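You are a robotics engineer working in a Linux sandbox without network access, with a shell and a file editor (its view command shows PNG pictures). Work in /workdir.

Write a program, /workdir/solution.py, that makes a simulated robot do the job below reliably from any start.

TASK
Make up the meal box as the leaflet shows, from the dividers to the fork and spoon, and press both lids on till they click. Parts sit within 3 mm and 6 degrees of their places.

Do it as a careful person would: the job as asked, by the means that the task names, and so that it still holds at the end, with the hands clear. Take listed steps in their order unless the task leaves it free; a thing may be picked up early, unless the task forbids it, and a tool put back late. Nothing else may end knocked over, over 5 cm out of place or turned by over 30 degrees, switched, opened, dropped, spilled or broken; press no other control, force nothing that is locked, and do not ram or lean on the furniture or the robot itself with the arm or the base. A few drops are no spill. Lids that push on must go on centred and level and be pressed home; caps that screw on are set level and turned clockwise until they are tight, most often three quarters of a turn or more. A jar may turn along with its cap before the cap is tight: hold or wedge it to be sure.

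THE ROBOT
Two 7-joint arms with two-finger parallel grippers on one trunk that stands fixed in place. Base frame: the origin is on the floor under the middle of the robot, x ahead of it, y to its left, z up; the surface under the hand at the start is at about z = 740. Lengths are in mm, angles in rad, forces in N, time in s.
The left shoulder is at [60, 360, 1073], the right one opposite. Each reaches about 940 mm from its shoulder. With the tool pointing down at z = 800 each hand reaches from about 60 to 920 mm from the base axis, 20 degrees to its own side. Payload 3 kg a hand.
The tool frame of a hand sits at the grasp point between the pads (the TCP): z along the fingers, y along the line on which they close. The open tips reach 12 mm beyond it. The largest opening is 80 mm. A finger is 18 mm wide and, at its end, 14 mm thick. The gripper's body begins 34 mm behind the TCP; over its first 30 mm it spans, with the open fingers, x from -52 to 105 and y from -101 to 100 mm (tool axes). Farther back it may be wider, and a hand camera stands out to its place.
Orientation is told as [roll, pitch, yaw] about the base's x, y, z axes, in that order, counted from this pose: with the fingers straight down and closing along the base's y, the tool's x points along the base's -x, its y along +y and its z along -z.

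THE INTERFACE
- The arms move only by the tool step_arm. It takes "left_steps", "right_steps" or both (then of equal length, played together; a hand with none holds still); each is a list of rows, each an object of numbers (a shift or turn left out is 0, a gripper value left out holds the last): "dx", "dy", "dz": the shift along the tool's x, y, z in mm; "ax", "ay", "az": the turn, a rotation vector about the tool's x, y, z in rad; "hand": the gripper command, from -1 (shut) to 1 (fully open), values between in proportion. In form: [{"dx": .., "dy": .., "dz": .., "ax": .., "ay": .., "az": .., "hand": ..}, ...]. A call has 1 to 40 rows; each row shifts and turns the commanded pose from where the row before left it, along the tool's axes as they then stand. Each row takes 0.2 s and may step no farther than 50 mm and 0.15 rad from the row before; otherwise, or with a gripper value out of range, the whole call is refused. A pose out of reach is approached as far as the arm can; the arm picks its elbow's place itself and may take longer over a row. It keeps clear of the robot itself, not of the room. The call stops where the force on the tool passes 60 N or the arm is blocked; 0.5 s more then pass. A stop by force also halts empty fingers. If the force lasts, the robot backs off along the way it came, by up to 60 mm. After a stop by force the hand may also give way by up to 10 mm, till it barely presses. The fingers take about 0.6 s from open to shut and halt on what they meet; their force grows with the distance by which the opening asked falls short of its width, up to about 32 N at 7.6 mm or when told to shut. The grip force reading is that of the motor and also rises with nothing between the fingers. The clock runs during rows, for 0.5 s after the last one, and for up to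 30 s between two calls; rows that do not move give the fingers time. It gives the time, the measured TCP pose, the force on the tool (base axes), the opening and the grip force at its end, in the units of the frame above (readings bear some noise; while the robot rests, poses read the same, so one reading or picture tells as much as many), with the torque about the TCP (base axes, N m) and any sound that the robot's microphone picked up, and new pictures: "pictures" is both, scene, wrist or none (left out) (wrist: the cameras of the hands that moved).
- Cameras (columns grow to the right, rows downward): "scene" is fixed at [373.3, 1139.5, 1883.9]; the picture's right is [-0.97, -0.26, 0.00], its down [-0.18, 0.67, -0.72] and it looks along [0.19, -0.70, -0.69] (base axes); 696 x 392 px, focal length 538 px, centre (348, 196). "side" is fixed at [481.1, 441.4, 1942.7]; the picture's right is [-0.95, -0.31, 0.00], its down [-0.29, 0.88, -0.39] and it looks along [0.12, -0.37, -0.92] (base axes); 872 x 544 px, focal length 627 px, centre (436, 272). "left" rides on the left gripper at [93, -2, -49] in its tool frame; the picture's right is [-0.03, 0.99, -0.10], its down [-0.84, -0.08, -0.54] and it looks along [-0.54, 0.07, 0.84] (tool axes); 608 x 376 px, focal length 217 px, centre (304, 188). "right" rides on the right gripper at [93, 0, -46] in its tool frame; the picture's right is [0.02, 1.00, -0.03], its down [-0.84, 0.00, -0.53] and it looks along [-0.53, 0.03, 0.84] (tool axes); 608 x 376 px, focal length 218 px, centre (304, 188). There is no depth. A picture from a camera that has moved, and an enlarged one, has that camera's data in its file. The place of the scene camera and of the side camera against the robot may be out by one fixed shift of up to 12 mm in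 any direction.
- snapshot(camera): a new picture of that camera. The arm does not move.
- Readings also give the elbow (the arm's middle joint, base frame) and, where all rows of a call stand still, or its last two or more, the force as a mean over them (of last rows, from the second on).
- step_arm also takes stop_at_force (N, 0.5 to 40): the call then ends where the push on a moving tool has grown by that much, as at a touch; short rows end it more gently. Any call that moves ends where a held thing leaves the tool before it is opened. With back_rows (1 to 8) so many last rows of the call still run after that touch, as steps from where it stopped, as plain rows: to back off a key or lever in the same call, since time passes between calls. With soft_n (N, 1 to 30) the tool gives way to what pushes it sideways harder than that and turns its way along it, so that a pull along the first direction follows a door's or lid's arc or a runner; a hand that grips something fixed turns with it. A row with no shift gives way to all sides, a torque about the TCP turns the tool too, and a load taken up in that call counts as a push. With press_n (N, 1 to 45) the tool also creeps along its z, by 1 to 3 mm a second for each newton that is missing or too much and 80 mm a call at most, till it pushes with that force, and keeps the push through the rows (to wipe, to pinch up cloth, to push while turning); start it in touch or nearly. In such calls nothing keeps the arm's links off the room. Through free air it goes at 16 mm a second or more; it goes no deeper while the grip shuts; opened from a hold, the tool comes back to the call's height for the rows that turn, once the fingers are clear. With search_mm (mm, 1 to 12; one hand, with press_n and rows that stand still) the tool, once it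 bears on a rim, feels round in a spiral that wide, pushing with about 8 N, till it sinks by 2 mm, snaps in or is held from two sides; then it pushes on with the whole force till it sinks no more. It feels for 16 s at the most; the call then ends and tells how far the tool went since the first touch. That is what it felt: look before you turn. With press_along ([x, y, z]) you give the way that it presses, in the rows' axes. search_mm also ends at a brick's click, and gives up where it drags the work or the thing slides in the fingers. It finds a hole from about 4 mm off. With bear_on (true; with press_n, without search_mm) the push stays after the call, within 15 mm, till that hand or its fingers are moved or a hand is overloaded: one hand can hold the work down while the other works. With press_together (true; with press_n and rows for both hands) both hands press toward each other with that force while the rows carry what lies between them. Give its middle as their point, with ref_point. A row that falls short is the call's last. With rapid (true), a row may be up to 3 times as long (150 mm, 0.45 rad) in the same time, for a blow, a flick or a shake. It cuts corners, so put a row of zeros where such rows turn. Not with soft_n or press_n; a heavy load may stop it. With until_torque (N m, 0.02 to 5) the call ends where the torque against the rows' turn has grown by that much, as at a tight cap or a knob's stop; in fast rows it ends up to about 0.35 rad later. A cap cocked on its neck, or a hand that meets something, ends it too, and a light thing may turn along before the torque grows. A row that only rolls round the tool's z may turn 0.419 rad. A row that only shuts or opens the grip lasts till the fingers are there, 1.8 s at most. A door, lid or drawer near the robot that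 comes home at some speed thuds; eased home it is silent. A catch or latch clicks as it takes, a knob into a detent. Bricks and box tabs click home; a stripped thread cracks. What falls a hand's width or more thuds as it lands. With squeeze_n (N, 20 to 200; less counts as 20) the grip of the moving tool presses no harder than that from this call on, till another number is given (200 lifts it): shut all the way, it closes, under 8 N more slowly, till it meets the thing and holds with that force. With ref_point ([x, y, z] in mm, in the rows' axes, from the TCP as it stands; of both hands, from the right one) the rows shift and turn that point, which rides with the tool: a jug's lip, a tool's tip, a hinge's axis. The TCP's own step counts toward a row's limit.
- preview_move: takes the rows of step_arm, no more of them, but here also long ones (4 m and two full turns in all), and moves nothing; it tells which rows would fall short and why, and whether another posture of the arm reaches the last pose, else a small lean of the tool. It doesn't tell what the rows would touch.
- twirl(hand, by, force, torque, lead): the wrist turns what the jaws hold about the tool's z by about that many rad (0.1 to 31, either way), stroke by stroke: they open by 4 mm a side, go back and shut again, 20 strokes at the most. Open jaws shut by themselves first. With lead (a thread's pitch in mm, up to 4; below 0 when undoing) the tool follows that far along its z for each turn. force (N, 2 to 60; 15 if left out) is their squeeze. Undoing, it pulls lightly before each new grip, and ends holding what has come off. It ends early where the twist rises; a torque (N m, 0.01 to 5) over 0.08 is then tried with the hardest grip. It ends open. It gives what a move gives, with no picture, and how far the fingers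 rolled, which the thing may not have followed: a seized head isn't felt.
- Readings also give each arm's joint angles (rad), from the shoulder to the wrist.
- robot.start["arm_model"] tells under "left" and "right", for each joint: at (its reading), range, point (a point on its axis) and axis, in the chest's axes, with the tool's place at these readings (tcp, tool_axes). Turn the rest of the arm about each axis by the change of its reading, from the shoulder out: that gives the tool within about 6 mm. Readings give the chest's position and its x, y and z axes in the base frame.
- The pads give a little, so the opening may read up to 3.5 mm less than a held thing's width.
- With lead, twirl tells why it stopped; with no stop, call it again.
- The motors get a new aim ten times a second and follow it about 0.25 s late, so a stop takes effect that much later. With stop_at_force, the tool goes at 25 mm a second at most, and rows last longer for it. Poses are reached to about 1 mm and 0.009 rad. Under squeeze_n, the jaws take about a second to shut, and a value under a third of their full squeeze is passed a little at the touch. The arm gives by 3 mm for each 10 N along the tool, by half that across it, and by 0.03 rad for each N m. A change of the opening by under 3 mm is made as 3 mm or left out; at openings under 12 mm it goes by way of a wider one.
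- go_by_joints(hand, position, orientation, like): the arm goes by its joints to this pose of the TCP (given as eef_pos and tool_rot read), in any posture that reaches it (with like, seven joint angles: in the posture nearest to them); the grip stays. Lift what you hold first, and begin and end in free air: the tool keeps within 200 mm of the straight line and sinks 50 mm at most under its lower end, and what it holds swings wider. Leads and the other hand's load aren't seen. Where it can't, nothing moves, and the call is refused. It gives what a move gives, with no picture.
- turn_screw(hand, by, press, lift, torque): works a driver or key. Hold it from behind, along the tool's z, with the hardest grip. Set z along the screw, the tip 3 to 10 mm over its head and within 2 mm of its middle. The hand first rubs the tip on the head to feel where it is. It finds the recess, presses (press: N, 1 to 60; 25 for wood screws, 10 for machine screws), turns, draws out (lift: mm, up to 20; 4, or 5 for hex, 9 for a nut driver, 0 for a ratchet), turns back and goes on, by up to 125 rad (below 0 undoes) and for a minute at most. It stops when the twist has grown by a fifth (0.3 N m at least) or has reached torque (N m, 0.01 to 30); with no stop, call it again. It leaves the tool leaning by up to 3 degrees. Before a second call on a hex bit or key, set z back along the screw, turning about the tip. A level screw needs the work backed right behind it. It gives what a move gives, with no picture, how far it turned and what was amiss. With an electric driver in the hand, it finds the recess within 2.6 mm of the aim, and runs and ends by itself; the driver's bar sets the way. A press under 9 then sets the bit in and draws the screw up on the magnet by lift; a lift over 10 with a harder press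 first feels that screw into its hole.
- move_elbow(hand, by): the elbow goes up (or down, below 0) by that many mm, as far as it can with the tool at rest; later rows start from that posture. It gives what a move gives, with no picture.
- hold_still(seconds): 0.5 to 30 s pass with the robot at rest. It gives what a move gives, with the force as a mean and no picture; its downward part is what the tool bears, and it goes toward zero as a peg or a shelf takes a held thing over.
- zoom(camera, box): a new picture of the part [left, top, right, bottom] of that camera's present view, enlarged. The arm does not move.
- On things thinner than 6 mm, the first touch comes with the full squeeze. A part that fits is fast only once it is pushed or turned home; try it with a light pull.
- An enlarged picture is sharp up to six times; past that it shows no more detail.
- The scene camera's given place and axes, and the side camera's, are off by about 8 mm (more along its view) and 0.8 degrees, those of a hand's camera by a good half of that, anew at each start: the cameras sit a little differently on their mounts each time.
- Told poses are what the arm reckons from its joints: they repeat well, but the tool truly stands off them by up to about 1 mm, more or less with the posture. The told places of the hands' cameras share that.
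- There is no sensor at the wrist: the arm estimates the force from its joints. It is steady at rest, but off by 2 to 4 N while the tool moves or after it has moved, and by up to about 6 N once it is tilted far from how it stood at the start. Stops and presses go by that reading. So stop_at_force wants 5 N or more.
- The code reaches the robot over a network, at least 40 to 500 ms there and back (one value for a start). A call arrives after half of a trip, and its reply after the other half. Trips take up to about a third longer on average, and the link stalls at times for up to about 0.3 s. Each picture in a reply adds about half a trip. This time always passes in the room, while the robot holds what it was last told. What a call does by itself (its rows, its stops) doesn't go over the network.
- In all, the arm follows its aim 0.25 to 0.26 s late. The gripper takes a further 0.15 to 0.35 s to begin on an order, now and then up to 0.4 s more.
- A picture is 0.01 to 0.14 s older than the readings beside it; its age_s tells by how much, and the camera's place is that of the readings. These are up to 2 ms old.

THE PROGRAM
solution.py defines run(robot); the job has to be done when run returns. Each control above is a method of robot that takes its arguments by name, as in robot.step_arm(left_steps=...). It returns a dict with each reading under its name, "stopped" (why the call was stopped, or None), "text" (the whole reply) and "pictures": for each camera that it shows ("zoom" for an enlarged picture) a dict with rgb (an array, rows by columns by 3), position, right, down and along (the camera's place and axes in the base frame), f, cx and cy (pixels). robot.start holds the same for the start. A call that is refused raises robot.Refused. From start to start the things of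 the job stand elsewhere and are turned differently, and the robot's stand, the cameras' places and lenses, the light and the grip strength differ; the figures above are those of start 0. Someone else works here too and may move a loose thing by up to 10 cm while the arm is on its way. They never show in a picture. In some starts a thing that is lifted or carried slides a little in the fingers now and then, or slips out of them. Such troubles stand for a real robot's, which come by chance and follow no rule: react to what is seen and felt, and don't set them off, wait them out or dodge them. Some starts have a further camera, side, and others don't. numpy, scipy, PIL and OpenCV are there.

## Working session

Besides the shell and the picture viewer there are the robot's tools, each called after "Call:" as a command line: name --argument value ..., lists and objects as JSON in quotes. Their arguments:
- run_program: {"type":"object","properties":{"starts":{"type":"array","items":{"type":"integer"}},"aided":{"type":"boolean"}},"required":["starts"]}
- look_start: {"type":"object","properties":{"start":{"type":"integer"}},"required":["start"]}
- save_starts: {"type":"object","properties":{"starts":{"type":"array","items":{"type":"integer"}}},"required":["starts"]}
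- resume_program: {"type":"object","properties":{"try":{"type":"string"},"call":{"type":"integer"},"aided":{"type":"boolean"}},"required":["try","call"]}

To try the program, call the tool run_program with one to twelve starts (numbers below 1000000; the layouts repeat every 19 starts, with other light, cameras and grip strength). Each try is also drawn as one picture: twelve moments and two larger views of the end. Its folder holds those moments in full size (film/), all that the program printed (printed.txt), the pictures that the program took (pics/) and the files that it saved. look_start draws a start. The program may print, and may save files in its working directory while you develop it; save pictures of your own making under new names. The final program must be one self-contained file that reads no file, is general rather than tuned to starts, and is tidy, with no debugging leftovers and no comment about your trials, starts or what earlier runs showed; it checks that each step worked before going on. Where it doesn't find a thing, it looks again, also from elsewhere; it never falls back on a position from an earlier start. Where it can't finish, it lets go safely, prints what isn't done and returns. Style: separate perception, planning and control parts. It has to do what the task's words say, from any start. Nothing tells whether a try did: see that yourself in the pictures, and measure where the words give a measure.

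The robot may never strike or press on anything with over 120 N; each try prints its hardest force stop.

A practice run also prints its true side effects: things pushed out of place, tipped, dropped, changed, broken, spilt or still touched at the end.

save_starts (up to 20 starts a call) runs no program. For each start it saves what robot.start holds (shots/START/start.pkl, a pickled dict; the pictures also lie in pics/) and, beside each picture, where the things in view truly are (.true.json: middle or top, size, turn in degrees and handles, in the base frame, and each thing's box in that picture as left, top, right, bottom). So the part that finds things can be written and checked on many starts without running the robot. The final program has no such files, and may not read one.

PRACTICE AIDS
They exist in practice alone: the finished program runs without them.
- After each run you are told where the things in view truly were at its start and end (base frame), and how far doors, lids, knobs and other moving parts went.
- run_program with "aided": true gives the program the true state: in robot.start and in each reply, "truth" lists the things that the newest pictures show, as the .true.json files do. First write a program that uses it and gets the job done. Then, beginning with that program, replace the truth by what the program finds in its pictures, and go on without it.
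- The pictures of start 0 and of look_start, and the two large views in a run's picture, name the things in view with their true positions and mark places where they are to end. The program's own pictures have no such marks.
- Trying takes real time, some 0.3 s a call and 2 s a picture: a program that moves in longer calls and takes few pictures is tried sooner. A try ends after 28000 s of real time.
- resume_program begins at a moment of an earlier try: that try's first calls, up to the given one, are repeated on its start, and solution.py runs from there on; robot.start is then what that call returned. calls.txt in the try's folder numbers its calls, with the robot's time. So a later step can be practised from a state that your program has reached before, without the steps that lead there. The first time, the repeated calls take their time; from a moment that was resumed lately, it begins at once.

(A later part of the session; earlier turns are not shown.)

```bash
cd /workdir; cp -r src src_030; sed -n '/take long/,+42p' runs/030_start51/trace.txt | head -44 | cut -c1-170; echo; grep -v "^   #" runs/030_start54/trace.txt | sed -n '/E32 /,+22p' | cut -c1-170
```

```text
#62 take long divider[890.3 309.4 765. ]
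   pick left [-53.5 3.2 27. ] z[0.0, -0.14, -0.99] open 21 cost 10.1
  E19 missing long divider[890.3 309.4 765. ] -> d[0. 0. 0. -0. 0. -0.] | long :92/119 short:93/94 short:62/29 sauce:83/64
   #68 l stop_8 z779.5 F[1 -1 1] g21.0 
   #69 l squee200 z779.2 F[1 0 1] g2.5 
#70 put left
  E20 measure_load long divider(held) -> True d[2.4 -0.6 3.1 -0.1 0.5 -0.6] | long :91/104,98/229,70/44,69/58
  E21 match_up long divider(held) box[681. -43.9 758.6] -> d[-3.7 0.1 -2.4 -0.6 0.4 0.4] d[0. 0. 0. -0. -0. -0.] | long :92/102,98/230,100/48,100/63 box:70/267,99/167,94/
   #78 l stop_8 z810.1 F[1 0 1] g2.5 
   #79 l stop_8 z804.7 F[1 0 1] g2.5 
   lowered to 32.1 [-0.6 -0. -32.1 0.2 -0.1 0.4]
   #80 l stop_8 z790.6 F[1 0 1] g2.5 
   lowered to 18.0 [-0.7 0.3 -18. 0.2 -0.1 -0. ]
  E22 measure_load long divider(held) -> True d[4.1 -0.2 2.5 0.5 -0.4 -0.4] | long :78/60,95/213
  E23 measure_load long divider(held) -> True d[-0.8 0.1 -0.5 0.1 0.1 0.1] | long :95/102,98/223,66/44,71/63
  E24 match_up long divider(held) box[681.3 -44. 758.6] -> d[-3.6 0.1 -2.1 -0.4 0.3 0.3] d[0. -0. 0. 0. -0. -0.] | long :95/103,96/225,96/48,100/67 box:70/267,97/172,94/2
   #89 l stop_8 z810.6 F[2 2 2] g2.5 
   #90 l stop_8 z805.2 F[0 1 1] g2.5 
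   lowered to 32.3 [-0.8 0.5 -32.3 -0.1 -0.2 0. ]
   #91 l stop_8 z790.3 F[0 2 0] g2.5 
   lowered to 17.4 [0.2 0. -17.4 -0.1 -0.2 0. ]
  E25 measure_load long divider(held) -> True d[4.1 -0.2 2.5 0.3 -0.3 -0.4] | long :78/54,95/210
  E26 measure_load long divider(held) -> True d[-0.1 -0. -0.3 0. -0.1 -0. ] | long :94/103,98/225,69/45,70/61
  E27 match_up long divider(held) box[682.5 -47.2 758.6] -> d[-2. 0.1 -2.2 -0.3 0.3 0.3] d[0. 0. 0. 0. -0. -0.] | long :94/102,97/226,89/46,97/65 box:81/267,98/164,64/266
   #100 l stop_8 z810.8 F[0 2 -1] g2.5 
   #101 l stop_8 z804.8 F[0 1 0] g2.5 
   lowered to 31.9 [-0.2 0.2 -31.9 0.2 -0.2 0. ]
   #102 l stop_8 z790.4 F[1 1 -1] g2.5 
   lowered to 17.5 [-0.2 -0.1 -17.5 -0.3 -0.2 0. ]
  E28 measure_load long divider(held) -> True d[2.4 -0.1 2.6 0.3 -0.4 -0.3] | long :78/54,96/212
  E29 measure_load long divider(held) -> True d[-0.2 0. -0.4 -0. 0.1 0. ] | long :92/103,97/227,73/45,70/61
  E30 match_up long divider(held) box[682.3 -45. 758.6] -> d[-3.9 0.1 -2.1 -0.4 0.4 0.4] d[0. 0. 0. 0. 0. 0.] | long :92/102,98/222,96/48,100/67 box:69/266,98/169,96/274,
   #111 l stop_8 z811.1 F[2 -1 3] g2.5 
   #112 l stop_8 z803.8 F[3 0 2] g2.5 
   lowered to 31.1 [-0.6 0.3 -31.1 -0.2 0.4 0.1]
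   #113 l stop_8 z790.7 F[2 -2 3] g2.5 
   lowered to 18.0 [-0.1 0.3 -18. -0.1 -0. 0.1]
  E31 measure_load long divider(held) -> True d[3.9 -0.2 2.5 0.4 -0.4 -0.4] | long :80/54,97/212
Trying again: the long divider does not go into its seat.
#118 put left
  E32 measure_load long divider(held) -> True d[-0.6 0.1 -0.6 0. 0.1 0.1] | long :95/101,98/226,68/44,71/63
  E33 match_up long divider(held) box[681.9 -43.9 758.6] -> d[-3.4 0.1 -2.3 -0.4 0.3 0.3] d[0. 0. 0. 0. 0. -0.] | long :92/102,97/225,94/47,100/66 box:69/267,98/167,95/26
   #126 l stop_8 z810.0 F[0 -1 2] g2.5 

  E32 refind short divider[807.7 275.7 763.8] -> True d[0.5 -0.4 5.8 0.7 -0.1 0. ] | 
  E33 measure short divider[806.9 278.7 756.9] -> True d[3.1 0.2 -6.9 -0.5 -0. 0. ] | short:49/131,69/157
#123 take short divider[806.9 278.7 756.9]
   pick left [0. 0. 25.2] z[0.0, 0.0, -1.0] open 15 cost 0.0
  E34 missing short divider[806.9 278.7 756.9] -> ['short divider[806.9 278.7 756.9]'] d[0. 0. 0. 0. -0. -0.] | short:6/77 short:90/90
Trying again: the short divider is not where it was.
#127 search short divider[806.9 278.7 756.9]
  E35 identify ['short divider[806.9 278.7 756.9]'] -> short divider[807.6 276.5 762.6] | 
  E36 refind short divider[807.6 276.5 762.6] -> True d[-1.5 -0.3 5.7 0.3 -3.5 -0.4] | 
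  E37 measure short divider[807.8 278.8 755.4] -> True d[1. -0.5 -7.3 0.4 3.3 0.5] | short:77/121,75/178
#137 take short divider[807.8 278.8 755.4]
   pick left [0. 0. 25.2] z[0.0, 0.0, -1.0] open 15 cost 0.0
  E38 missing short divider[807.8 278.8 755.4] -> ['short divider[807.8 278.8 755.4]'] d[0. 0. 0. -0. -0. 0.] | short:18/77 short:89/91
Trying again: the short divider is not where it was.
#142 search short divider[807.8 278.8 755.4]
  E39 identify ['short divider[807.8 278.8 755.4]'] -> short divider[807.2 275.4 766.4] | 
  E40 refind short divider[807.2 275.4 766.4] -> True d[-5.3 1.2 11.2 0. 9.1 -1.1] | 
  E41 measure short divider[808. 279.3 754.9] -> True d[7.4 -1.4 -10.6 0. -8. -0.1] | short:42/117,76/168
#152 take short divider[808. 279.3 754.9]
   pick left [0. 0. 25.2] z[0.0, 0.0, -1.0] open 15 cost 0.0
  E42 missing short divider[808. 279.3 754.9] -> ['short divider[808. 279.3 754.9]'] d[0. 0. 0. -0. -0. 0.] | short:14/77 short:87/90
Trying again: the short divider is not where it was.
#156 search short divider[808. 279.3 754.9]
```

```bash
cd /workdir && wc -l src/* && ls runs | tail -30
```

```text
   105 src/00_geometry.py
   242 src/10_shapes.py
   626 src/20_perception.py
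   523 src/30_planning.py
   212 src/40_control.py
   551 src/50_job.py
  2259 total
027_start31
027_start32
027_start33
027_start36
027_start55
028_start32
028_start36
028_start38
028_start39
028_start40
028_start41
028_start42
028_start43
028_start45
028_start46
028_start47
028_start48
029_start40
030_start40
030_start43
030_start46
030_start51
030_start52
030_start53
030_start54
030_start56
030_start57
030_start58
030_start59
030_start60
```

```bash
cd /workdir && cat src/50_job.py
```

```text
# ======================================================================================
# The job
# ======================================================================================

@dataclass(frozen=True)
class Step:
    """A step of the leaflet: a part and its seat in the box (nominal size; the ring is on the side of +y)."""
    kind: Kind
    place: tuple
    yaw: float = 0.0
    entry: float = 28.0         # how far above its seat the part may first touch anything
    squeeze: float = 200.0
    catch: float = 0.0          # how far above its seat a lid stands before it clicks
    margins: tuple = (2.5, 2.5)     # how far it may be seen off its seat, along and across; more where walls guide it


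STEPS = (Step(LONG, (0, -17, FLOOR), margins=(5, 2.5)),
         Step(SHORT, (-29.5, 35.75, FLOOR), np.pi / 2, margins=(5, 2.5)),
         Step(SHORT, (29.5, 35.75, FLOOR), np.pi / 2, margins=(5, 2.5)),
         Step(RICE, (-63, 36, FLOOR), squeeze=20),
         Step(STEW, (63, 36, FLOOR), squeeze=20),
         Step(POT, (0, RING_Y, FLOOR), entry=8, squeeze=20),
         Step(CAP, (0, RING_Y, 32.4), entry=8, squeeze=20, catch=1.2, margins=(4, 4)),
         Step(FORK, (-0.7, -35, FLOOR), entry=22, margins=(1.7, 1.5)),
         Step(SPOON, (0, -68, FLOOR), margins=(1.7, 1.5)),
         Step(LID, (0, 0, 23.3), entry=9, catch=1.7, margins=(4, 4)))

# Where the left hand looks the table over from (x, y, height over the table, yaw, pitch); the right mirrors it.
OUTLOOKS = ((570, 520, 290, -0.35, 0.25), (590, 170, 290, 0.0, 0.25), (760, 190, 290, 0.0, -0.2),
            (770, 450, 280, -1.2, 0.0), (790, 380, 280, -2.7, 0.0))
ROUGH_TABLE_Z = 740.0
ROUNDS = 16
THIN = 6.0
LIFT = SAG + 12
# Where, round its measured seat, a part is tried after it has failed to go in.
RETRY_OFFSETS = ((0, 0), (0, 0), (1.3, 0), (-1.3, 0), (0, 1.3), (0, -1.3), (1.5, 1.5), (-1.5, -1.5), (1.5, -1.5), (-1.5, 1.5))


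class Unfinished(Exception):
    """The job cannot go on."""


class Job:
    def __init__(self, robot):
        self.driver = Driver(robot)
        self.arms = self.driver.arms
        self.reaches = {name: arm.reach for name, arm in self.arms.items()}
        self.world = World(ROUGH_TABLE_Z)
        self.steps = {}
        self.touches = collections.Counter()    # how often each part has been pressed or slid since it was set down
        self.caught = set()
        self.sources = {}
        self.misses = self.mishaps = 0
        self.working = self.arms["left"]

    # ---- Getting about -----------------------------------------------------------------

    def travel(self, arm, goal, gap=None, still=0):
        route = plan_route(self.world, arm.reach, arm.aim, goal, max(arm.gap, gap or 0), arm.load)
        self.driver.move({arm: route}, 25 if arm.load else 45, gap, still)

    def rest(self, arm):
        if not np.allclose(arm.aim, arm.rest):
            self.travel(arm, arm.rest)
            if arm.wound:
                self.driver.unwind(arm)

    def turn_of(self, hand):
        """The arm that is to work next, with the other one out of its way."""
        self.working = self.arms[hand]
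        self.rest(self.driver.other(self.working))
        return self.working

    def free_arm_for(self, thing):
        """Gives the turn to the empty hand that is best placed for a thing."""
        def distance(arm):
            return norm(arm.reach.shoulder - thing.middle) - 120 * (arm is self.working and self.world.in_box(thing))

        return self.turn_of(min((arm for arm in self.arms.values() if not arm.load), key=distance).name)

    def best_arm(self, plan, purpose):
        """Gives the turn to the arm for which plan finds the cheapest pose; returns both."""
        plans = {arm: plan(arm) for arm in self.arms.values()}
        arm = min(plans, key=lambda arm: plans[arm][0] - (arm is self.working))
        if plans[arm][1] is None:
            raise Mishap(f"there is no way to {purpose}")
        return self.turn_of(arm.name), plans[arm][1]

    # ---- Looking -----------------------------------------------------------------------

    def look_out(self, outlook, offset=(0, 0, 0)):
        x, y, height, yaw, pitch = outlook
        poses = {arm: shift(*offset) @ tool_pose(x, 30 + y * arm.reach.side, ROUGH_TABLE_Z + height, yaw * arm.reach.side,
                                                 pitch=pitch) for arm in self.arms.values() if not arm.load}
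        self.driver.move({arm: [at_height(arm.aim, pose[2, 3]), pose] for arm, pose in poses.items()}, gap=80, still=2)
        return [self.driver.look(arm) for arm in poses]

    def look_round(self, offset=(0, 0, 0)):
        return [view for outlook in OUTLOOKS for view in self.look_out(outlook, offset)]

    def look_at_fingers(self):
        views = []
        for gap in (80, 20):
            self.driver.play({arm: [] for arm in self.arms.values()}, gap, still=6)
            pads = grid([0], (-gap / 2, gap / 2), [3])
            views += [self.driver.look(arm, apply(arm.tool, pads), 20) for arm in self.arms.values()]
        return views

    def look_closely(self, thing):
        arm = self.free_arm_for(thing)
        poses = plan_viewpoints(self.world, arm.reach, arm.mount, thing, arm.reach.split(arm.aim)[3] + self.mishaps % 3 * 0.6)
        views = []
        for pose in sorted(poses, key=lambda pose: norm(difference(arm.aim, pose)[:3])):
            self.travel(arm, pose, gap=80, still=2)
            views.append(self.driver.look(arm, (self.world.box if self.world.in_box(thing) else thing).skin))
        return views

    def survey(self):
        """Calibrates the cameras and finds the box, the parts and the lie of the table."""
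        world = self.world = World(ROUGH_TABLE_Z)
        self.steps, mounts = {}, [arm.mount for arm in self.arms.values()]
        views = self.look_out(OUTLOOKS[0])
        close_views = self.look_at_fingers()
        for mount in mounts:
            align_on_fingers(mount, [view for view in close_views if view.mount is mount])
        views += [view for outlook in OUTLOOKS[1:] for view in self.look_out(outlook)]
        feet = (ROUGH_TABLE_Z - 20, ROUGH_TABLE_Z + 20)
        if not world.find_box(views, feet):
            views += self.look_round((-40, 0, 40))
            if not world.find_box(views, feet):
                raise Unfinished("the box is nowhere to be seen")
        world.calibrate(views + close_views, mounts)
        world.find_leaflet(views)
        world.map_ground(views)
        for hand in self.arms:
            arm = self.turn_of(hand)
            for pose in plan_calibration(world, arm.reach, arm.mount):
                self.travel(arm, pose, still=2)
                close_views.append(self.driver.look(arm, world.box.skin))
        world.calibrate(views + close_views, mounts)
        for step in STEPS:
            thing = world.identify(step.kind, views)
            if not thing:
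                views += self.look_round((-40, 0, -30))
                thing = world.identify(step.kind, views, least=LIKELY)
            if not thing:
                raise Unfinished(f"the {step.kind.name} is nowhere to be seen")
            world.things.append(thing)
            self.steps[thing] = step
        world.map_ground(views)
        return True

    def search(self, thing):
        """Finds a thing that is not where it was: first near that place, then all over the table."""
        world, (x, y, _) = self.world, thing.middle
        arm = self.free_arm_for(thing)
        views = []
        for pose in plan_overlook(world, arm.reach, arm.mount, thing.middle):
            self.travel(arm, pose, gap=80, still=2)
            views.append(self.driver.look(arm))
        found = world.refind(thing, views, ((x - 180, x + 180), (y - 180, y + 180)))
        if not found:
            self.rest(arm)
            found = world.refind(thing, self.look_round(), least=LIKELY)
        thing.lost = False
        if not found:
            raise Mishap(f"the {thing.kind.name} is nowhere to be seen")

    def measure(self, thing):
        """Takes a thing's exact pose from close by, and returns the views."""
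        views = self.look_closely(thing)
        for subject in [self.world.box] * bool(self.world.in_box(thing)) + [thing]:
            if not self.world.measure(subject, views):
                subject.lost = True
                raise Mishap(f"the {subject.kind.name} is not where it was")
        return views

    def check_unmoved(self, arm, target):
        """Makes sure that the target and the things round it lie where they were seen."""
        moved = self.world.missing(self.driver.look(arm), target)
        for thing in moved:
            thing.lost = True
        if moved:
            raise Mishap(f"the {moved[0].kind.name} is not where it was")

    def sight_load(self, arm, base):
        """Measures how the load lies in the fingers, with the idle hand's help; returns the pose of its base."""
        world, thing, watcher = self.world, arm.load, self.driver.other(arm)
        skin = apply(arm.tool, thing.skin)
        if np.allclose(watcher.aim, watcher.rest):
            pose = plan_watch(world, watcher.reach, watcher.mount, arm.reach, arm.tool, skin.mean(0))
            if pose is not None:
                self.travel(watcher, pose, gap=80, still=2)
        views = [self.driver.look(watcher, np.vstack([skin, world.box.skin])), self.driver.look(watcher, skin),
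                 self.driver.look(arm), self.driver.look(arm, skin[norm(thing.skin, axis=1) < 70])]
        if not world.track_box(views):
            world.box.lost = True
            raise Mishap("the box is not where it was")
        if not world.measure_load(thing, views):
            self.give_up_load(arm)
        return world.match_up(thing, base, views)

    # ---- Taking and putting ------------------------------------------------------------

    def seat(self, thing):
        """A part's pose in the box once it is in its place."""
        step = self.steps[thing]
        return shift(*np.multiply(step.place, self.world.scale)) @ turn(Z * step.yaw)

    def take(self, thing, goal):
        """Grips a thing so that it can be set down at goal, and lifts it; returns the arm that holds it."""
        pick = plan_transfer(self.world, self.reaches, thing, goal)
        if not pick:
            self.draw_out(thing)
            raise Mishap(f"the {thing.kind.name} could not be taken where it lay")
        arm = self.turn_of(pick.hand)
        self.travel(arm, backed_off(pick.pose, 45), pick.opening)
        self.driver.settle(arm, backed_off(pick.pose, 30))
        self.check_unmoved(arm, thing)
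        if self.driver.feel(arm, pick.pose) > 3:
            self.world.snags += list(fingertips(arm.tool, arm.gap))
            raise Mishap(f"the fingers met something on the way to the {thing.kind.name}")
        self.close_on(arm, thing, pick.grip)
        arm.hold(thing, shift(*difference(arm.tool, pick.pose)[:3] * (1, 0, 1)) @ inv(pick.grip.settled), pick.grip.width)
        self.sources[thing] = pick
        self.driver.move({arm: [raised(arm.aim, LIFT)]}, 7)
        return arm

    def draw_out(self, thing):
        """Slides a flat thing to where the fingers can get at it, if there is such a place."""
        spots = bearing_spots(thing)
        change = plan_drag(self.world, self.reaches, thing) if spots else None
        if change is not None:
            self.slide(thing, change, spots, ROUND_ABOUT)

    def close_on(self, arm, thing, grip):
        opening = arm.gap
        widest = grip.gap + 0.9 if grip.gap else grip.width + 3 + 30 * grip.roll
        for _ in range(4 if grip.gap else 1):
            if grip.gap:
                self.driver.narrow(arm, grip.gap)
            else:
                self.driver.set_gap(arm, 0, self.steps.get(thing, Step).squeeze)
            if max(1.0, grip.width - 9) < arm.gap < widest:
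                return
            self.driver.set_gap(arm, opening)
        raise Mishap(f"the fingers did not close on the {thing.kind.name}")

    def let_go(self, arm):
        """Opens the fingers and backs off; a thin thing that clings to a pad is freed by gripping it once more."""
        thing, width = arm.unload(), arm.gap
        self.driver.set_gap(arm, release_gap(width))
        for _ in range(4 if width < THIN else 0):
            if not self.world.clings(thing, self.driver.look(arm, thing.skin)):
                break
            self.driver.set_gap(arm, 0, 20)
            self.driver.set_gap(arm, release_gap(width))
        self.driver.move({arm: [backed_off(arm.aim, 35)]}, 12)

    def put_back(self, arm):
        """Sets the load down where it was taken from, or else under the arm's rest."""
        pick = self.sources[self.turn_of(arm.name).load]
        self.travel(arm, raised(pick.pose, LIFT) if pick.hand == arm.name else arm.rest)
        self.set_down(arm)

    def give_up_load(self, arm):
        """Puts back a load that the cameras do not show, and has it searched for."""
        thing = arm.load
        self.put_back(arm)
        thing.lost = True
        raise Mishap(f"the {thing.kind.name} could not be made out in the fingers")

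    def hand_over(self, giver, goal):
        """Passes the load to the other hand, which takes it so that it can be set down at goal."""
        world, thing, taker = self.world, giver.load, self.driver.other(giver)
        for _ in range(3):
            held = thing.pose
            _, grip, pose = plan_hand_over(world, giver.reach, taker.reach, thing, inv(held), giver.held_gap, goal)
            if not grip:
                raise Mishap(f"there is no way to pass the {thing.kind.name} to the other hand")
            self.travel(giver, pose)
            self.travel(taker, backed_off(pose @ held @ grip.tool, 80), grip.width + 16, still=3)
            skin = apply(giver.tool, thing.skin)
            if not world.measure_load(thing, [self.driver.look(arm, skin) for arm in (giver, taker)]):
                self.give_up_load(giver)
            if hands_apart(thing.pose @ grip.tool, giver.held_gap + 12, taker.gap) > 3:
                break
            self.rest(taker)
        else:
            raise Mishap(f"the {thing.kind.name} keeps sliding in the fingers")
        pose = giver.tool @ thing.pose @ grip.tool
        try:
            self.driver.settle(taker, backed_off(pose, 25))
            if self.driver.feel(taker, pose) > 3:
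                raise Mishap(f"the fingers met something on the way to the {thing.kind.name}")
            self.close_on(taker, thing, grip)
            taker.hold(thing, shift(*difference(taker.tool, pose)[:3] * (1, 0, 1)) @ inv(grip.tool), grip.width)
            giver.load = None
        finally:
            empty = giver if taker.load else taker
            self.driver.set_gap(empty, empty.gap + 12)
            self.driver.move({empty: [backed_off(empty.aim, 80)]}, 15)
        self.rest(self.turn_of(taker.name))

    def put(self, arm):
        """Sets the load down in its seat."""
        world, thing = self.world, arm.load
        base = next(t for t in self.steps if t.kind is POT) if thing.kind is CAP else world.box
        goal = world.box.pose @ self.seat(thing)
        if base is not world.box:
            goal = shift(*(apply(base.frame(), Z * POT_Z) - goal[:3, 3]) * (1, 1, 0)) @ goal
        _, goal = placing(world, arm.reach, thing, inv(thing.pose), arm.held_gap, goal)
        on_base = inv(base.pose) @ goal
        highest = max(t.skin[:, 2].max() for t in world.things if t is world.box or world.in_box(t))
        hover = highest + LIFT - 3 - goal[2, 3]
        self.travel(arm, raised(goal, hover) @ inv(thing.pose), still=2)
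        for _ in range(4):
            held = thing.pose
            goal = self.sight_load(arm, base) @ on_base @ shift(*RETRY_OFFSETS[self.misses % len(RETRY_OFFSETS)])
            seated = with_finger_room(world, thing, arm.gap, goal) @ inv(thing.pose)
            self.driver.move({arm: [raised(seated, hover)]}, 15, still=2)
            if slip(held, thing.pose) > 8:
                continue
            if self.insert(arm, seated):
                self.let_go(arm)
                self.misses = 0
                return
            self.misses += 1
            self.driver.move({arm: [at_height(arm.aim, seated[2, 3] + hover)]}, 8, still=2)
        raise Mishap(f"the {thing.kind.name} does not go into its seat")

    def insert(self, arm, seated):
        """Lowers the load into its seat; returns whether it got there."""
        thing, step = arm.load, self.steps[arm.load]
        entry = step.entry * self.world.scale + 2
        if self.lower(arm, seated, (entry + 6, entry)) > entry + 2:
            return False
        if thing.kind in DIVIDERS:
            # An end that misses its slot turns the divider in the fingers with too little force to be felt.
            held, halfway = thing.pose, 0.55 * entry
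            if self.lower(arm, seated, [halfway]) > halfway + 2:
                return False
            views = [self.driver.look(each, apply(arm.tool, thing.skin)) for each in self.arms.values()]
            if self.world.measure_load(thing, views) and slip(held, thing.pose) > 3:
                return False
        return self.lower(arm, seated, (3, -1) if entry > 15 else [-1]) < step.catch + 2.8 or self.clicked(thing)

    def clicked(self, thing):
        """Whether a lid has been heard to click since it was last taken."""
        if self.steps[thing].catch and self.driver.clicks:
            self.caught.add(thing)
        self.driver.clicks = 0
        return thing in self.caught

    def bring(self, thing):
        """Brings a part to its seat, by way of the other hand if the one that has it cannot set it down there."""
        goal = self.world.box.pose @ self.seat(thing)
        if not thing.holder:
            self.take(thing, goal)
            self.touches[thing] = self.driver.clicks = 0
            self.caught.discard(thing)
        for _ in range(3):
            arm = self.turn_of(thing.holder)
            if placing(self.world, arm.reach, thing, inv(thing.pose), arm.held_gap, goal)[0] < HOPELESS:
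                self.put(arm)
                return
            self.hand_over(arm, goal)
        raise Mishap(f"neither hand can set the {thing.kind.name} down")

    def lower(self, arm, pose, heights):
        """Lowers the tool to a pose by way of these heights over it, till it bears; returns the height reached."""
        for height in heights:
            if self.driver.feel(arm, raised(pose, height), 1.8) > 1.5:
                break
        return arm.tool[2, 3] - pose[2, 3]

    def poise(self, thing, spots, yaws, change=np.eye(4)):
        """Brings shut fingers over one of these spots of a thing; returns the arm and the pose in which they touch it."""
        arm, pose = self.best_arm(lambda arm: plan_poke(self.world, arm.reach, thing, spots, yaws, arm.aim, change),
                                  f"touch the {thing.kind.name}")
        self.travel(arm, raised(pose, 40), gap=0)
        self.driver.settle(arm, raised(pose, 30))
        self.check_unmoved(arm, thing)
        self.touches[thing] += 1
        return arm, pose

    def press_on(self, thing, forces):
        """Presses a part down in its middle, harder each time, till it clicks."""
        arm, pose = self.poise(thing, [Z * thing.kind.body.high[2]], ROUND_ABOUT)
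        for force in forces:
            self.driver.settle(arm, raised(pose, 10))
            self.driver.feel(arm, raised(pose, -6), 1.5)
            self.driver.press(arm, force)
            if self.clicked(thing):
                break

    def slide(self, thing, change, spots, yaws, depth=3.0):
        """Makes a level change to a flat thing's pose, with the fingertips bearing lightly on it."""
        arm, pose = self.poise(thing, spots, yaws, change)
        if self.lower(arm, pose, (8, -4)) > 7:
            raise Mishap(f"the fingers met something over the {thing.kind.name}")
        self.driver.wipe(arm, change, depth)
        thing.pose = change @ thing.pose

    def slide_home(self, thing):
        """Slides cutlery into its seat: more lightly if the box comes along, more firmly if the fingertips slip."""
        box, depth = self.world.box, 2.0
        while self.near_seat(thing) and not self.in_place(thing):
            change = at_height(box.pose @ self.seat(thing), thing.pose[2, 3]) @ inv(levelled(thing.pose))
            way, places = apply(change, thing.middle) - thing.middle, np.array([box.middle, thing.middle])
            self.slide(thing, change, bearing_spots(thing)[:1], bearing(thing.pose[:3, 1]) + np.array([0, np.pi]), depth)
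            self.measure(thing)
            if norm(way) > 1.5:
                box_share, own_share = ([box.middle, thing.middle] - places) @ way / (way @ way)
                depth = np.clip(depth * (0.4 if box_share > 0.4 else 1.6 if own_share < 0.4 else 1), 0.5, 5)

    # ---- The steps ---------------------------------------------------------------------

    def misfit(self, thing):
        """How far a part is off its seat: shift and turn in the seat's axes."""
        pose = inv(self.world.box.pose @ self.seat(thing)) @ thing.pose
        turns = [rotvec(pose @ like) for like in likenesses(thing.kind)] if thing.kind.folds else [swing(Z, pose[:3, 2])]
        middle = apply(inv(thing.pose), thing.middle)
        return apply(pose, middle) - middle, min(turns, key=norm)

    def station_box(self):
        """Brings the empty box to where the arms can fill it, unless it stands there; returns True once it does."""
        world, box = self.world, self.world.box
        if box.holder:
            self.set_down(self.arms[box.holder])
        self.measure(box)
        goal = plan_station(world, self.reaches, {thing: self.seat(thing) for thing in self.steps})
        if not np.allclose(goal, box.pose):
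            arm = self.take(box, goal)
            self.travel(arm, raised(goal, LIFT) @ inv(box.pose), still=3)
            self.set_down(arm)
            self.measure(box)
        return True

    def set_down(self, arm):
        """Lowers the load onto whatever is under it, and lets go."""
        thing = arm.load
        self.driver.feel(arm, raised(arm.tool, self.world.table - 0.5 - apply(arm.tool, thing.skin)[:, 2].min()))
        self.let_go(arm)
        if thing is self.world.box:
            thing.pose = at_height(levelled(thing.pose), self.world.table)

    def in_place(self, thing):
        """Whether a part is seen well within its margins, or just within them after several corrections."""
        (x, y, z), turned = self.misfit(thing)
        along, across = self.steps[thing].margins
        lenience = np.interp(self.touches[thing], (2, 6), (1, 1.7))
        trust = (0.4, 1, 1) if thing.kind in CUTLERY else 1        # the roll of a narrow thing hardly shows
        return np.hypot(x / along, y / across) < lenience and z < 2.2 and norm(turned * trust) < 0.085

    def near_seat(self, thing):
        """Whether a part is cutlery that lies flat near its seat, and is still worth sliding."""
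        (x, y, z), turned = self.misfit(thing)
        return (thing.kind in CUTLERY and abs(x) < 20 and abs(y) < 18 and z < 4 and norm(turned) < 0.4
                and self.touches[thing] < 12)

    def work_on(self, thing):
        """Looks how a part lies and does the next thing that is due; returns True once it sits as it should."""
        if thing.holder:
            self.bring(thing)
        self.measure(thing)
        catch, touches = self.steps[thing].catch, self.touches[thing]
        (x, y, z), turned = self.misfit(thing)
        fast = touches > 0 if self.clicked(thing) else touches > 1 and z < catch / 2
        if self.in_place(thing) and (fast or not catch):
            return True
        if catch and np.hypot(x, y) < 4 and z < catch + 3 and touches < 2:
            self.press_on(thing, (25, 45, 55))
        elif thing.kind in (LONG, SHORT, POT) and np.hypot(x, y) < 2.5 and z < 5 and not touches:
            self.press_on(thing, [15])
        elif self.near_seat(thing):
            self.slide_home(thing)
            return self.in_place(thing)
        else:
            self.bring(thing)
        return False

    def check_cutlery(self):
        """Puts fork and spoon right, as work on the one may shift the other; returns True if both sat as they should."""
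        touches = self.touches.copy()
        return all([self.work_on(thing) for thing in self.steps if thing.kind in CUTLERY]) and touches == self.touches

    def get_clear(self):
        """Brings both hands into free air; what has slipped out of them is taken to have fallen straight down."""
        for thing in self.world.things:
            if thing.lost:
                thing.pose = at_height(thing.pose, min(thing.pose[2, 3], self.world.table + 35))
        for arm in self.arms.values():
            lowest = apply(arm.tool, arm.load.skin if arm.load else hand_skin(0))[:, 2].min()
            if arm.stuck and arm.wound:
                self.driver.play({arm: arm.reach.line(arm.aim, at_height(arm.aim, arm.rest[2, 3]), 15)}, still=2)
                self.driver.unwind(arm)
            elif lowest < self.world.table + 60:
                self.driver.move({arm: [raised(arm.aim, self.world.table + 65 - lowest)]}, 10)

    def persist(self, action, *args):
        """Repeats an action till it reports success, mending mishaps in between."""
        shaken = False
        for _ in range(ROUNDS):
            try:
                if shaken:
                    self.get_clear()
                for thing in self.world.things:
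                    if thing.lost:
                        self.search(thing)
                shaken = False
                if action(*args):
                    return
            except Mishap as mishap:
                print(f"Trying again: {mishap}.")
                self.mishaps += 1
                shaken = True
        raise Unfinished("repeated attempts did not succeed")

    def make_up(self):
        self.persist(self.survey)
        self.persist(self.station_box)
        for thing in self.steps:
            if thing.kind is LID:
                self.persist(self.check_cutlery)
            self.persist(self.work_on, thing)
            self.world.seated.append(thing)

    def wind_up(self):
        """Puts back whatever is still held and takes both hands clear."""
        self.get_clear()
        for arm in self.arms.values():
            if arm.load:
                self.put_back(arm)
        self.rest(self.turn_of(self.working.name))


def run(robot):
    job = Job(robot)
    try:
        job.make_up()
    except Unfinished as reason:
        print(f"Not done: {', '.join(step.kind.name for step in STEPS[len(job.world.seated):])}; {reason}.")
    for _ in range(3):
        try:
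            job.wind_up()
            return
        except Mishap as mishap:
            print(f"While taking the hands clear, {mishap}.")
```

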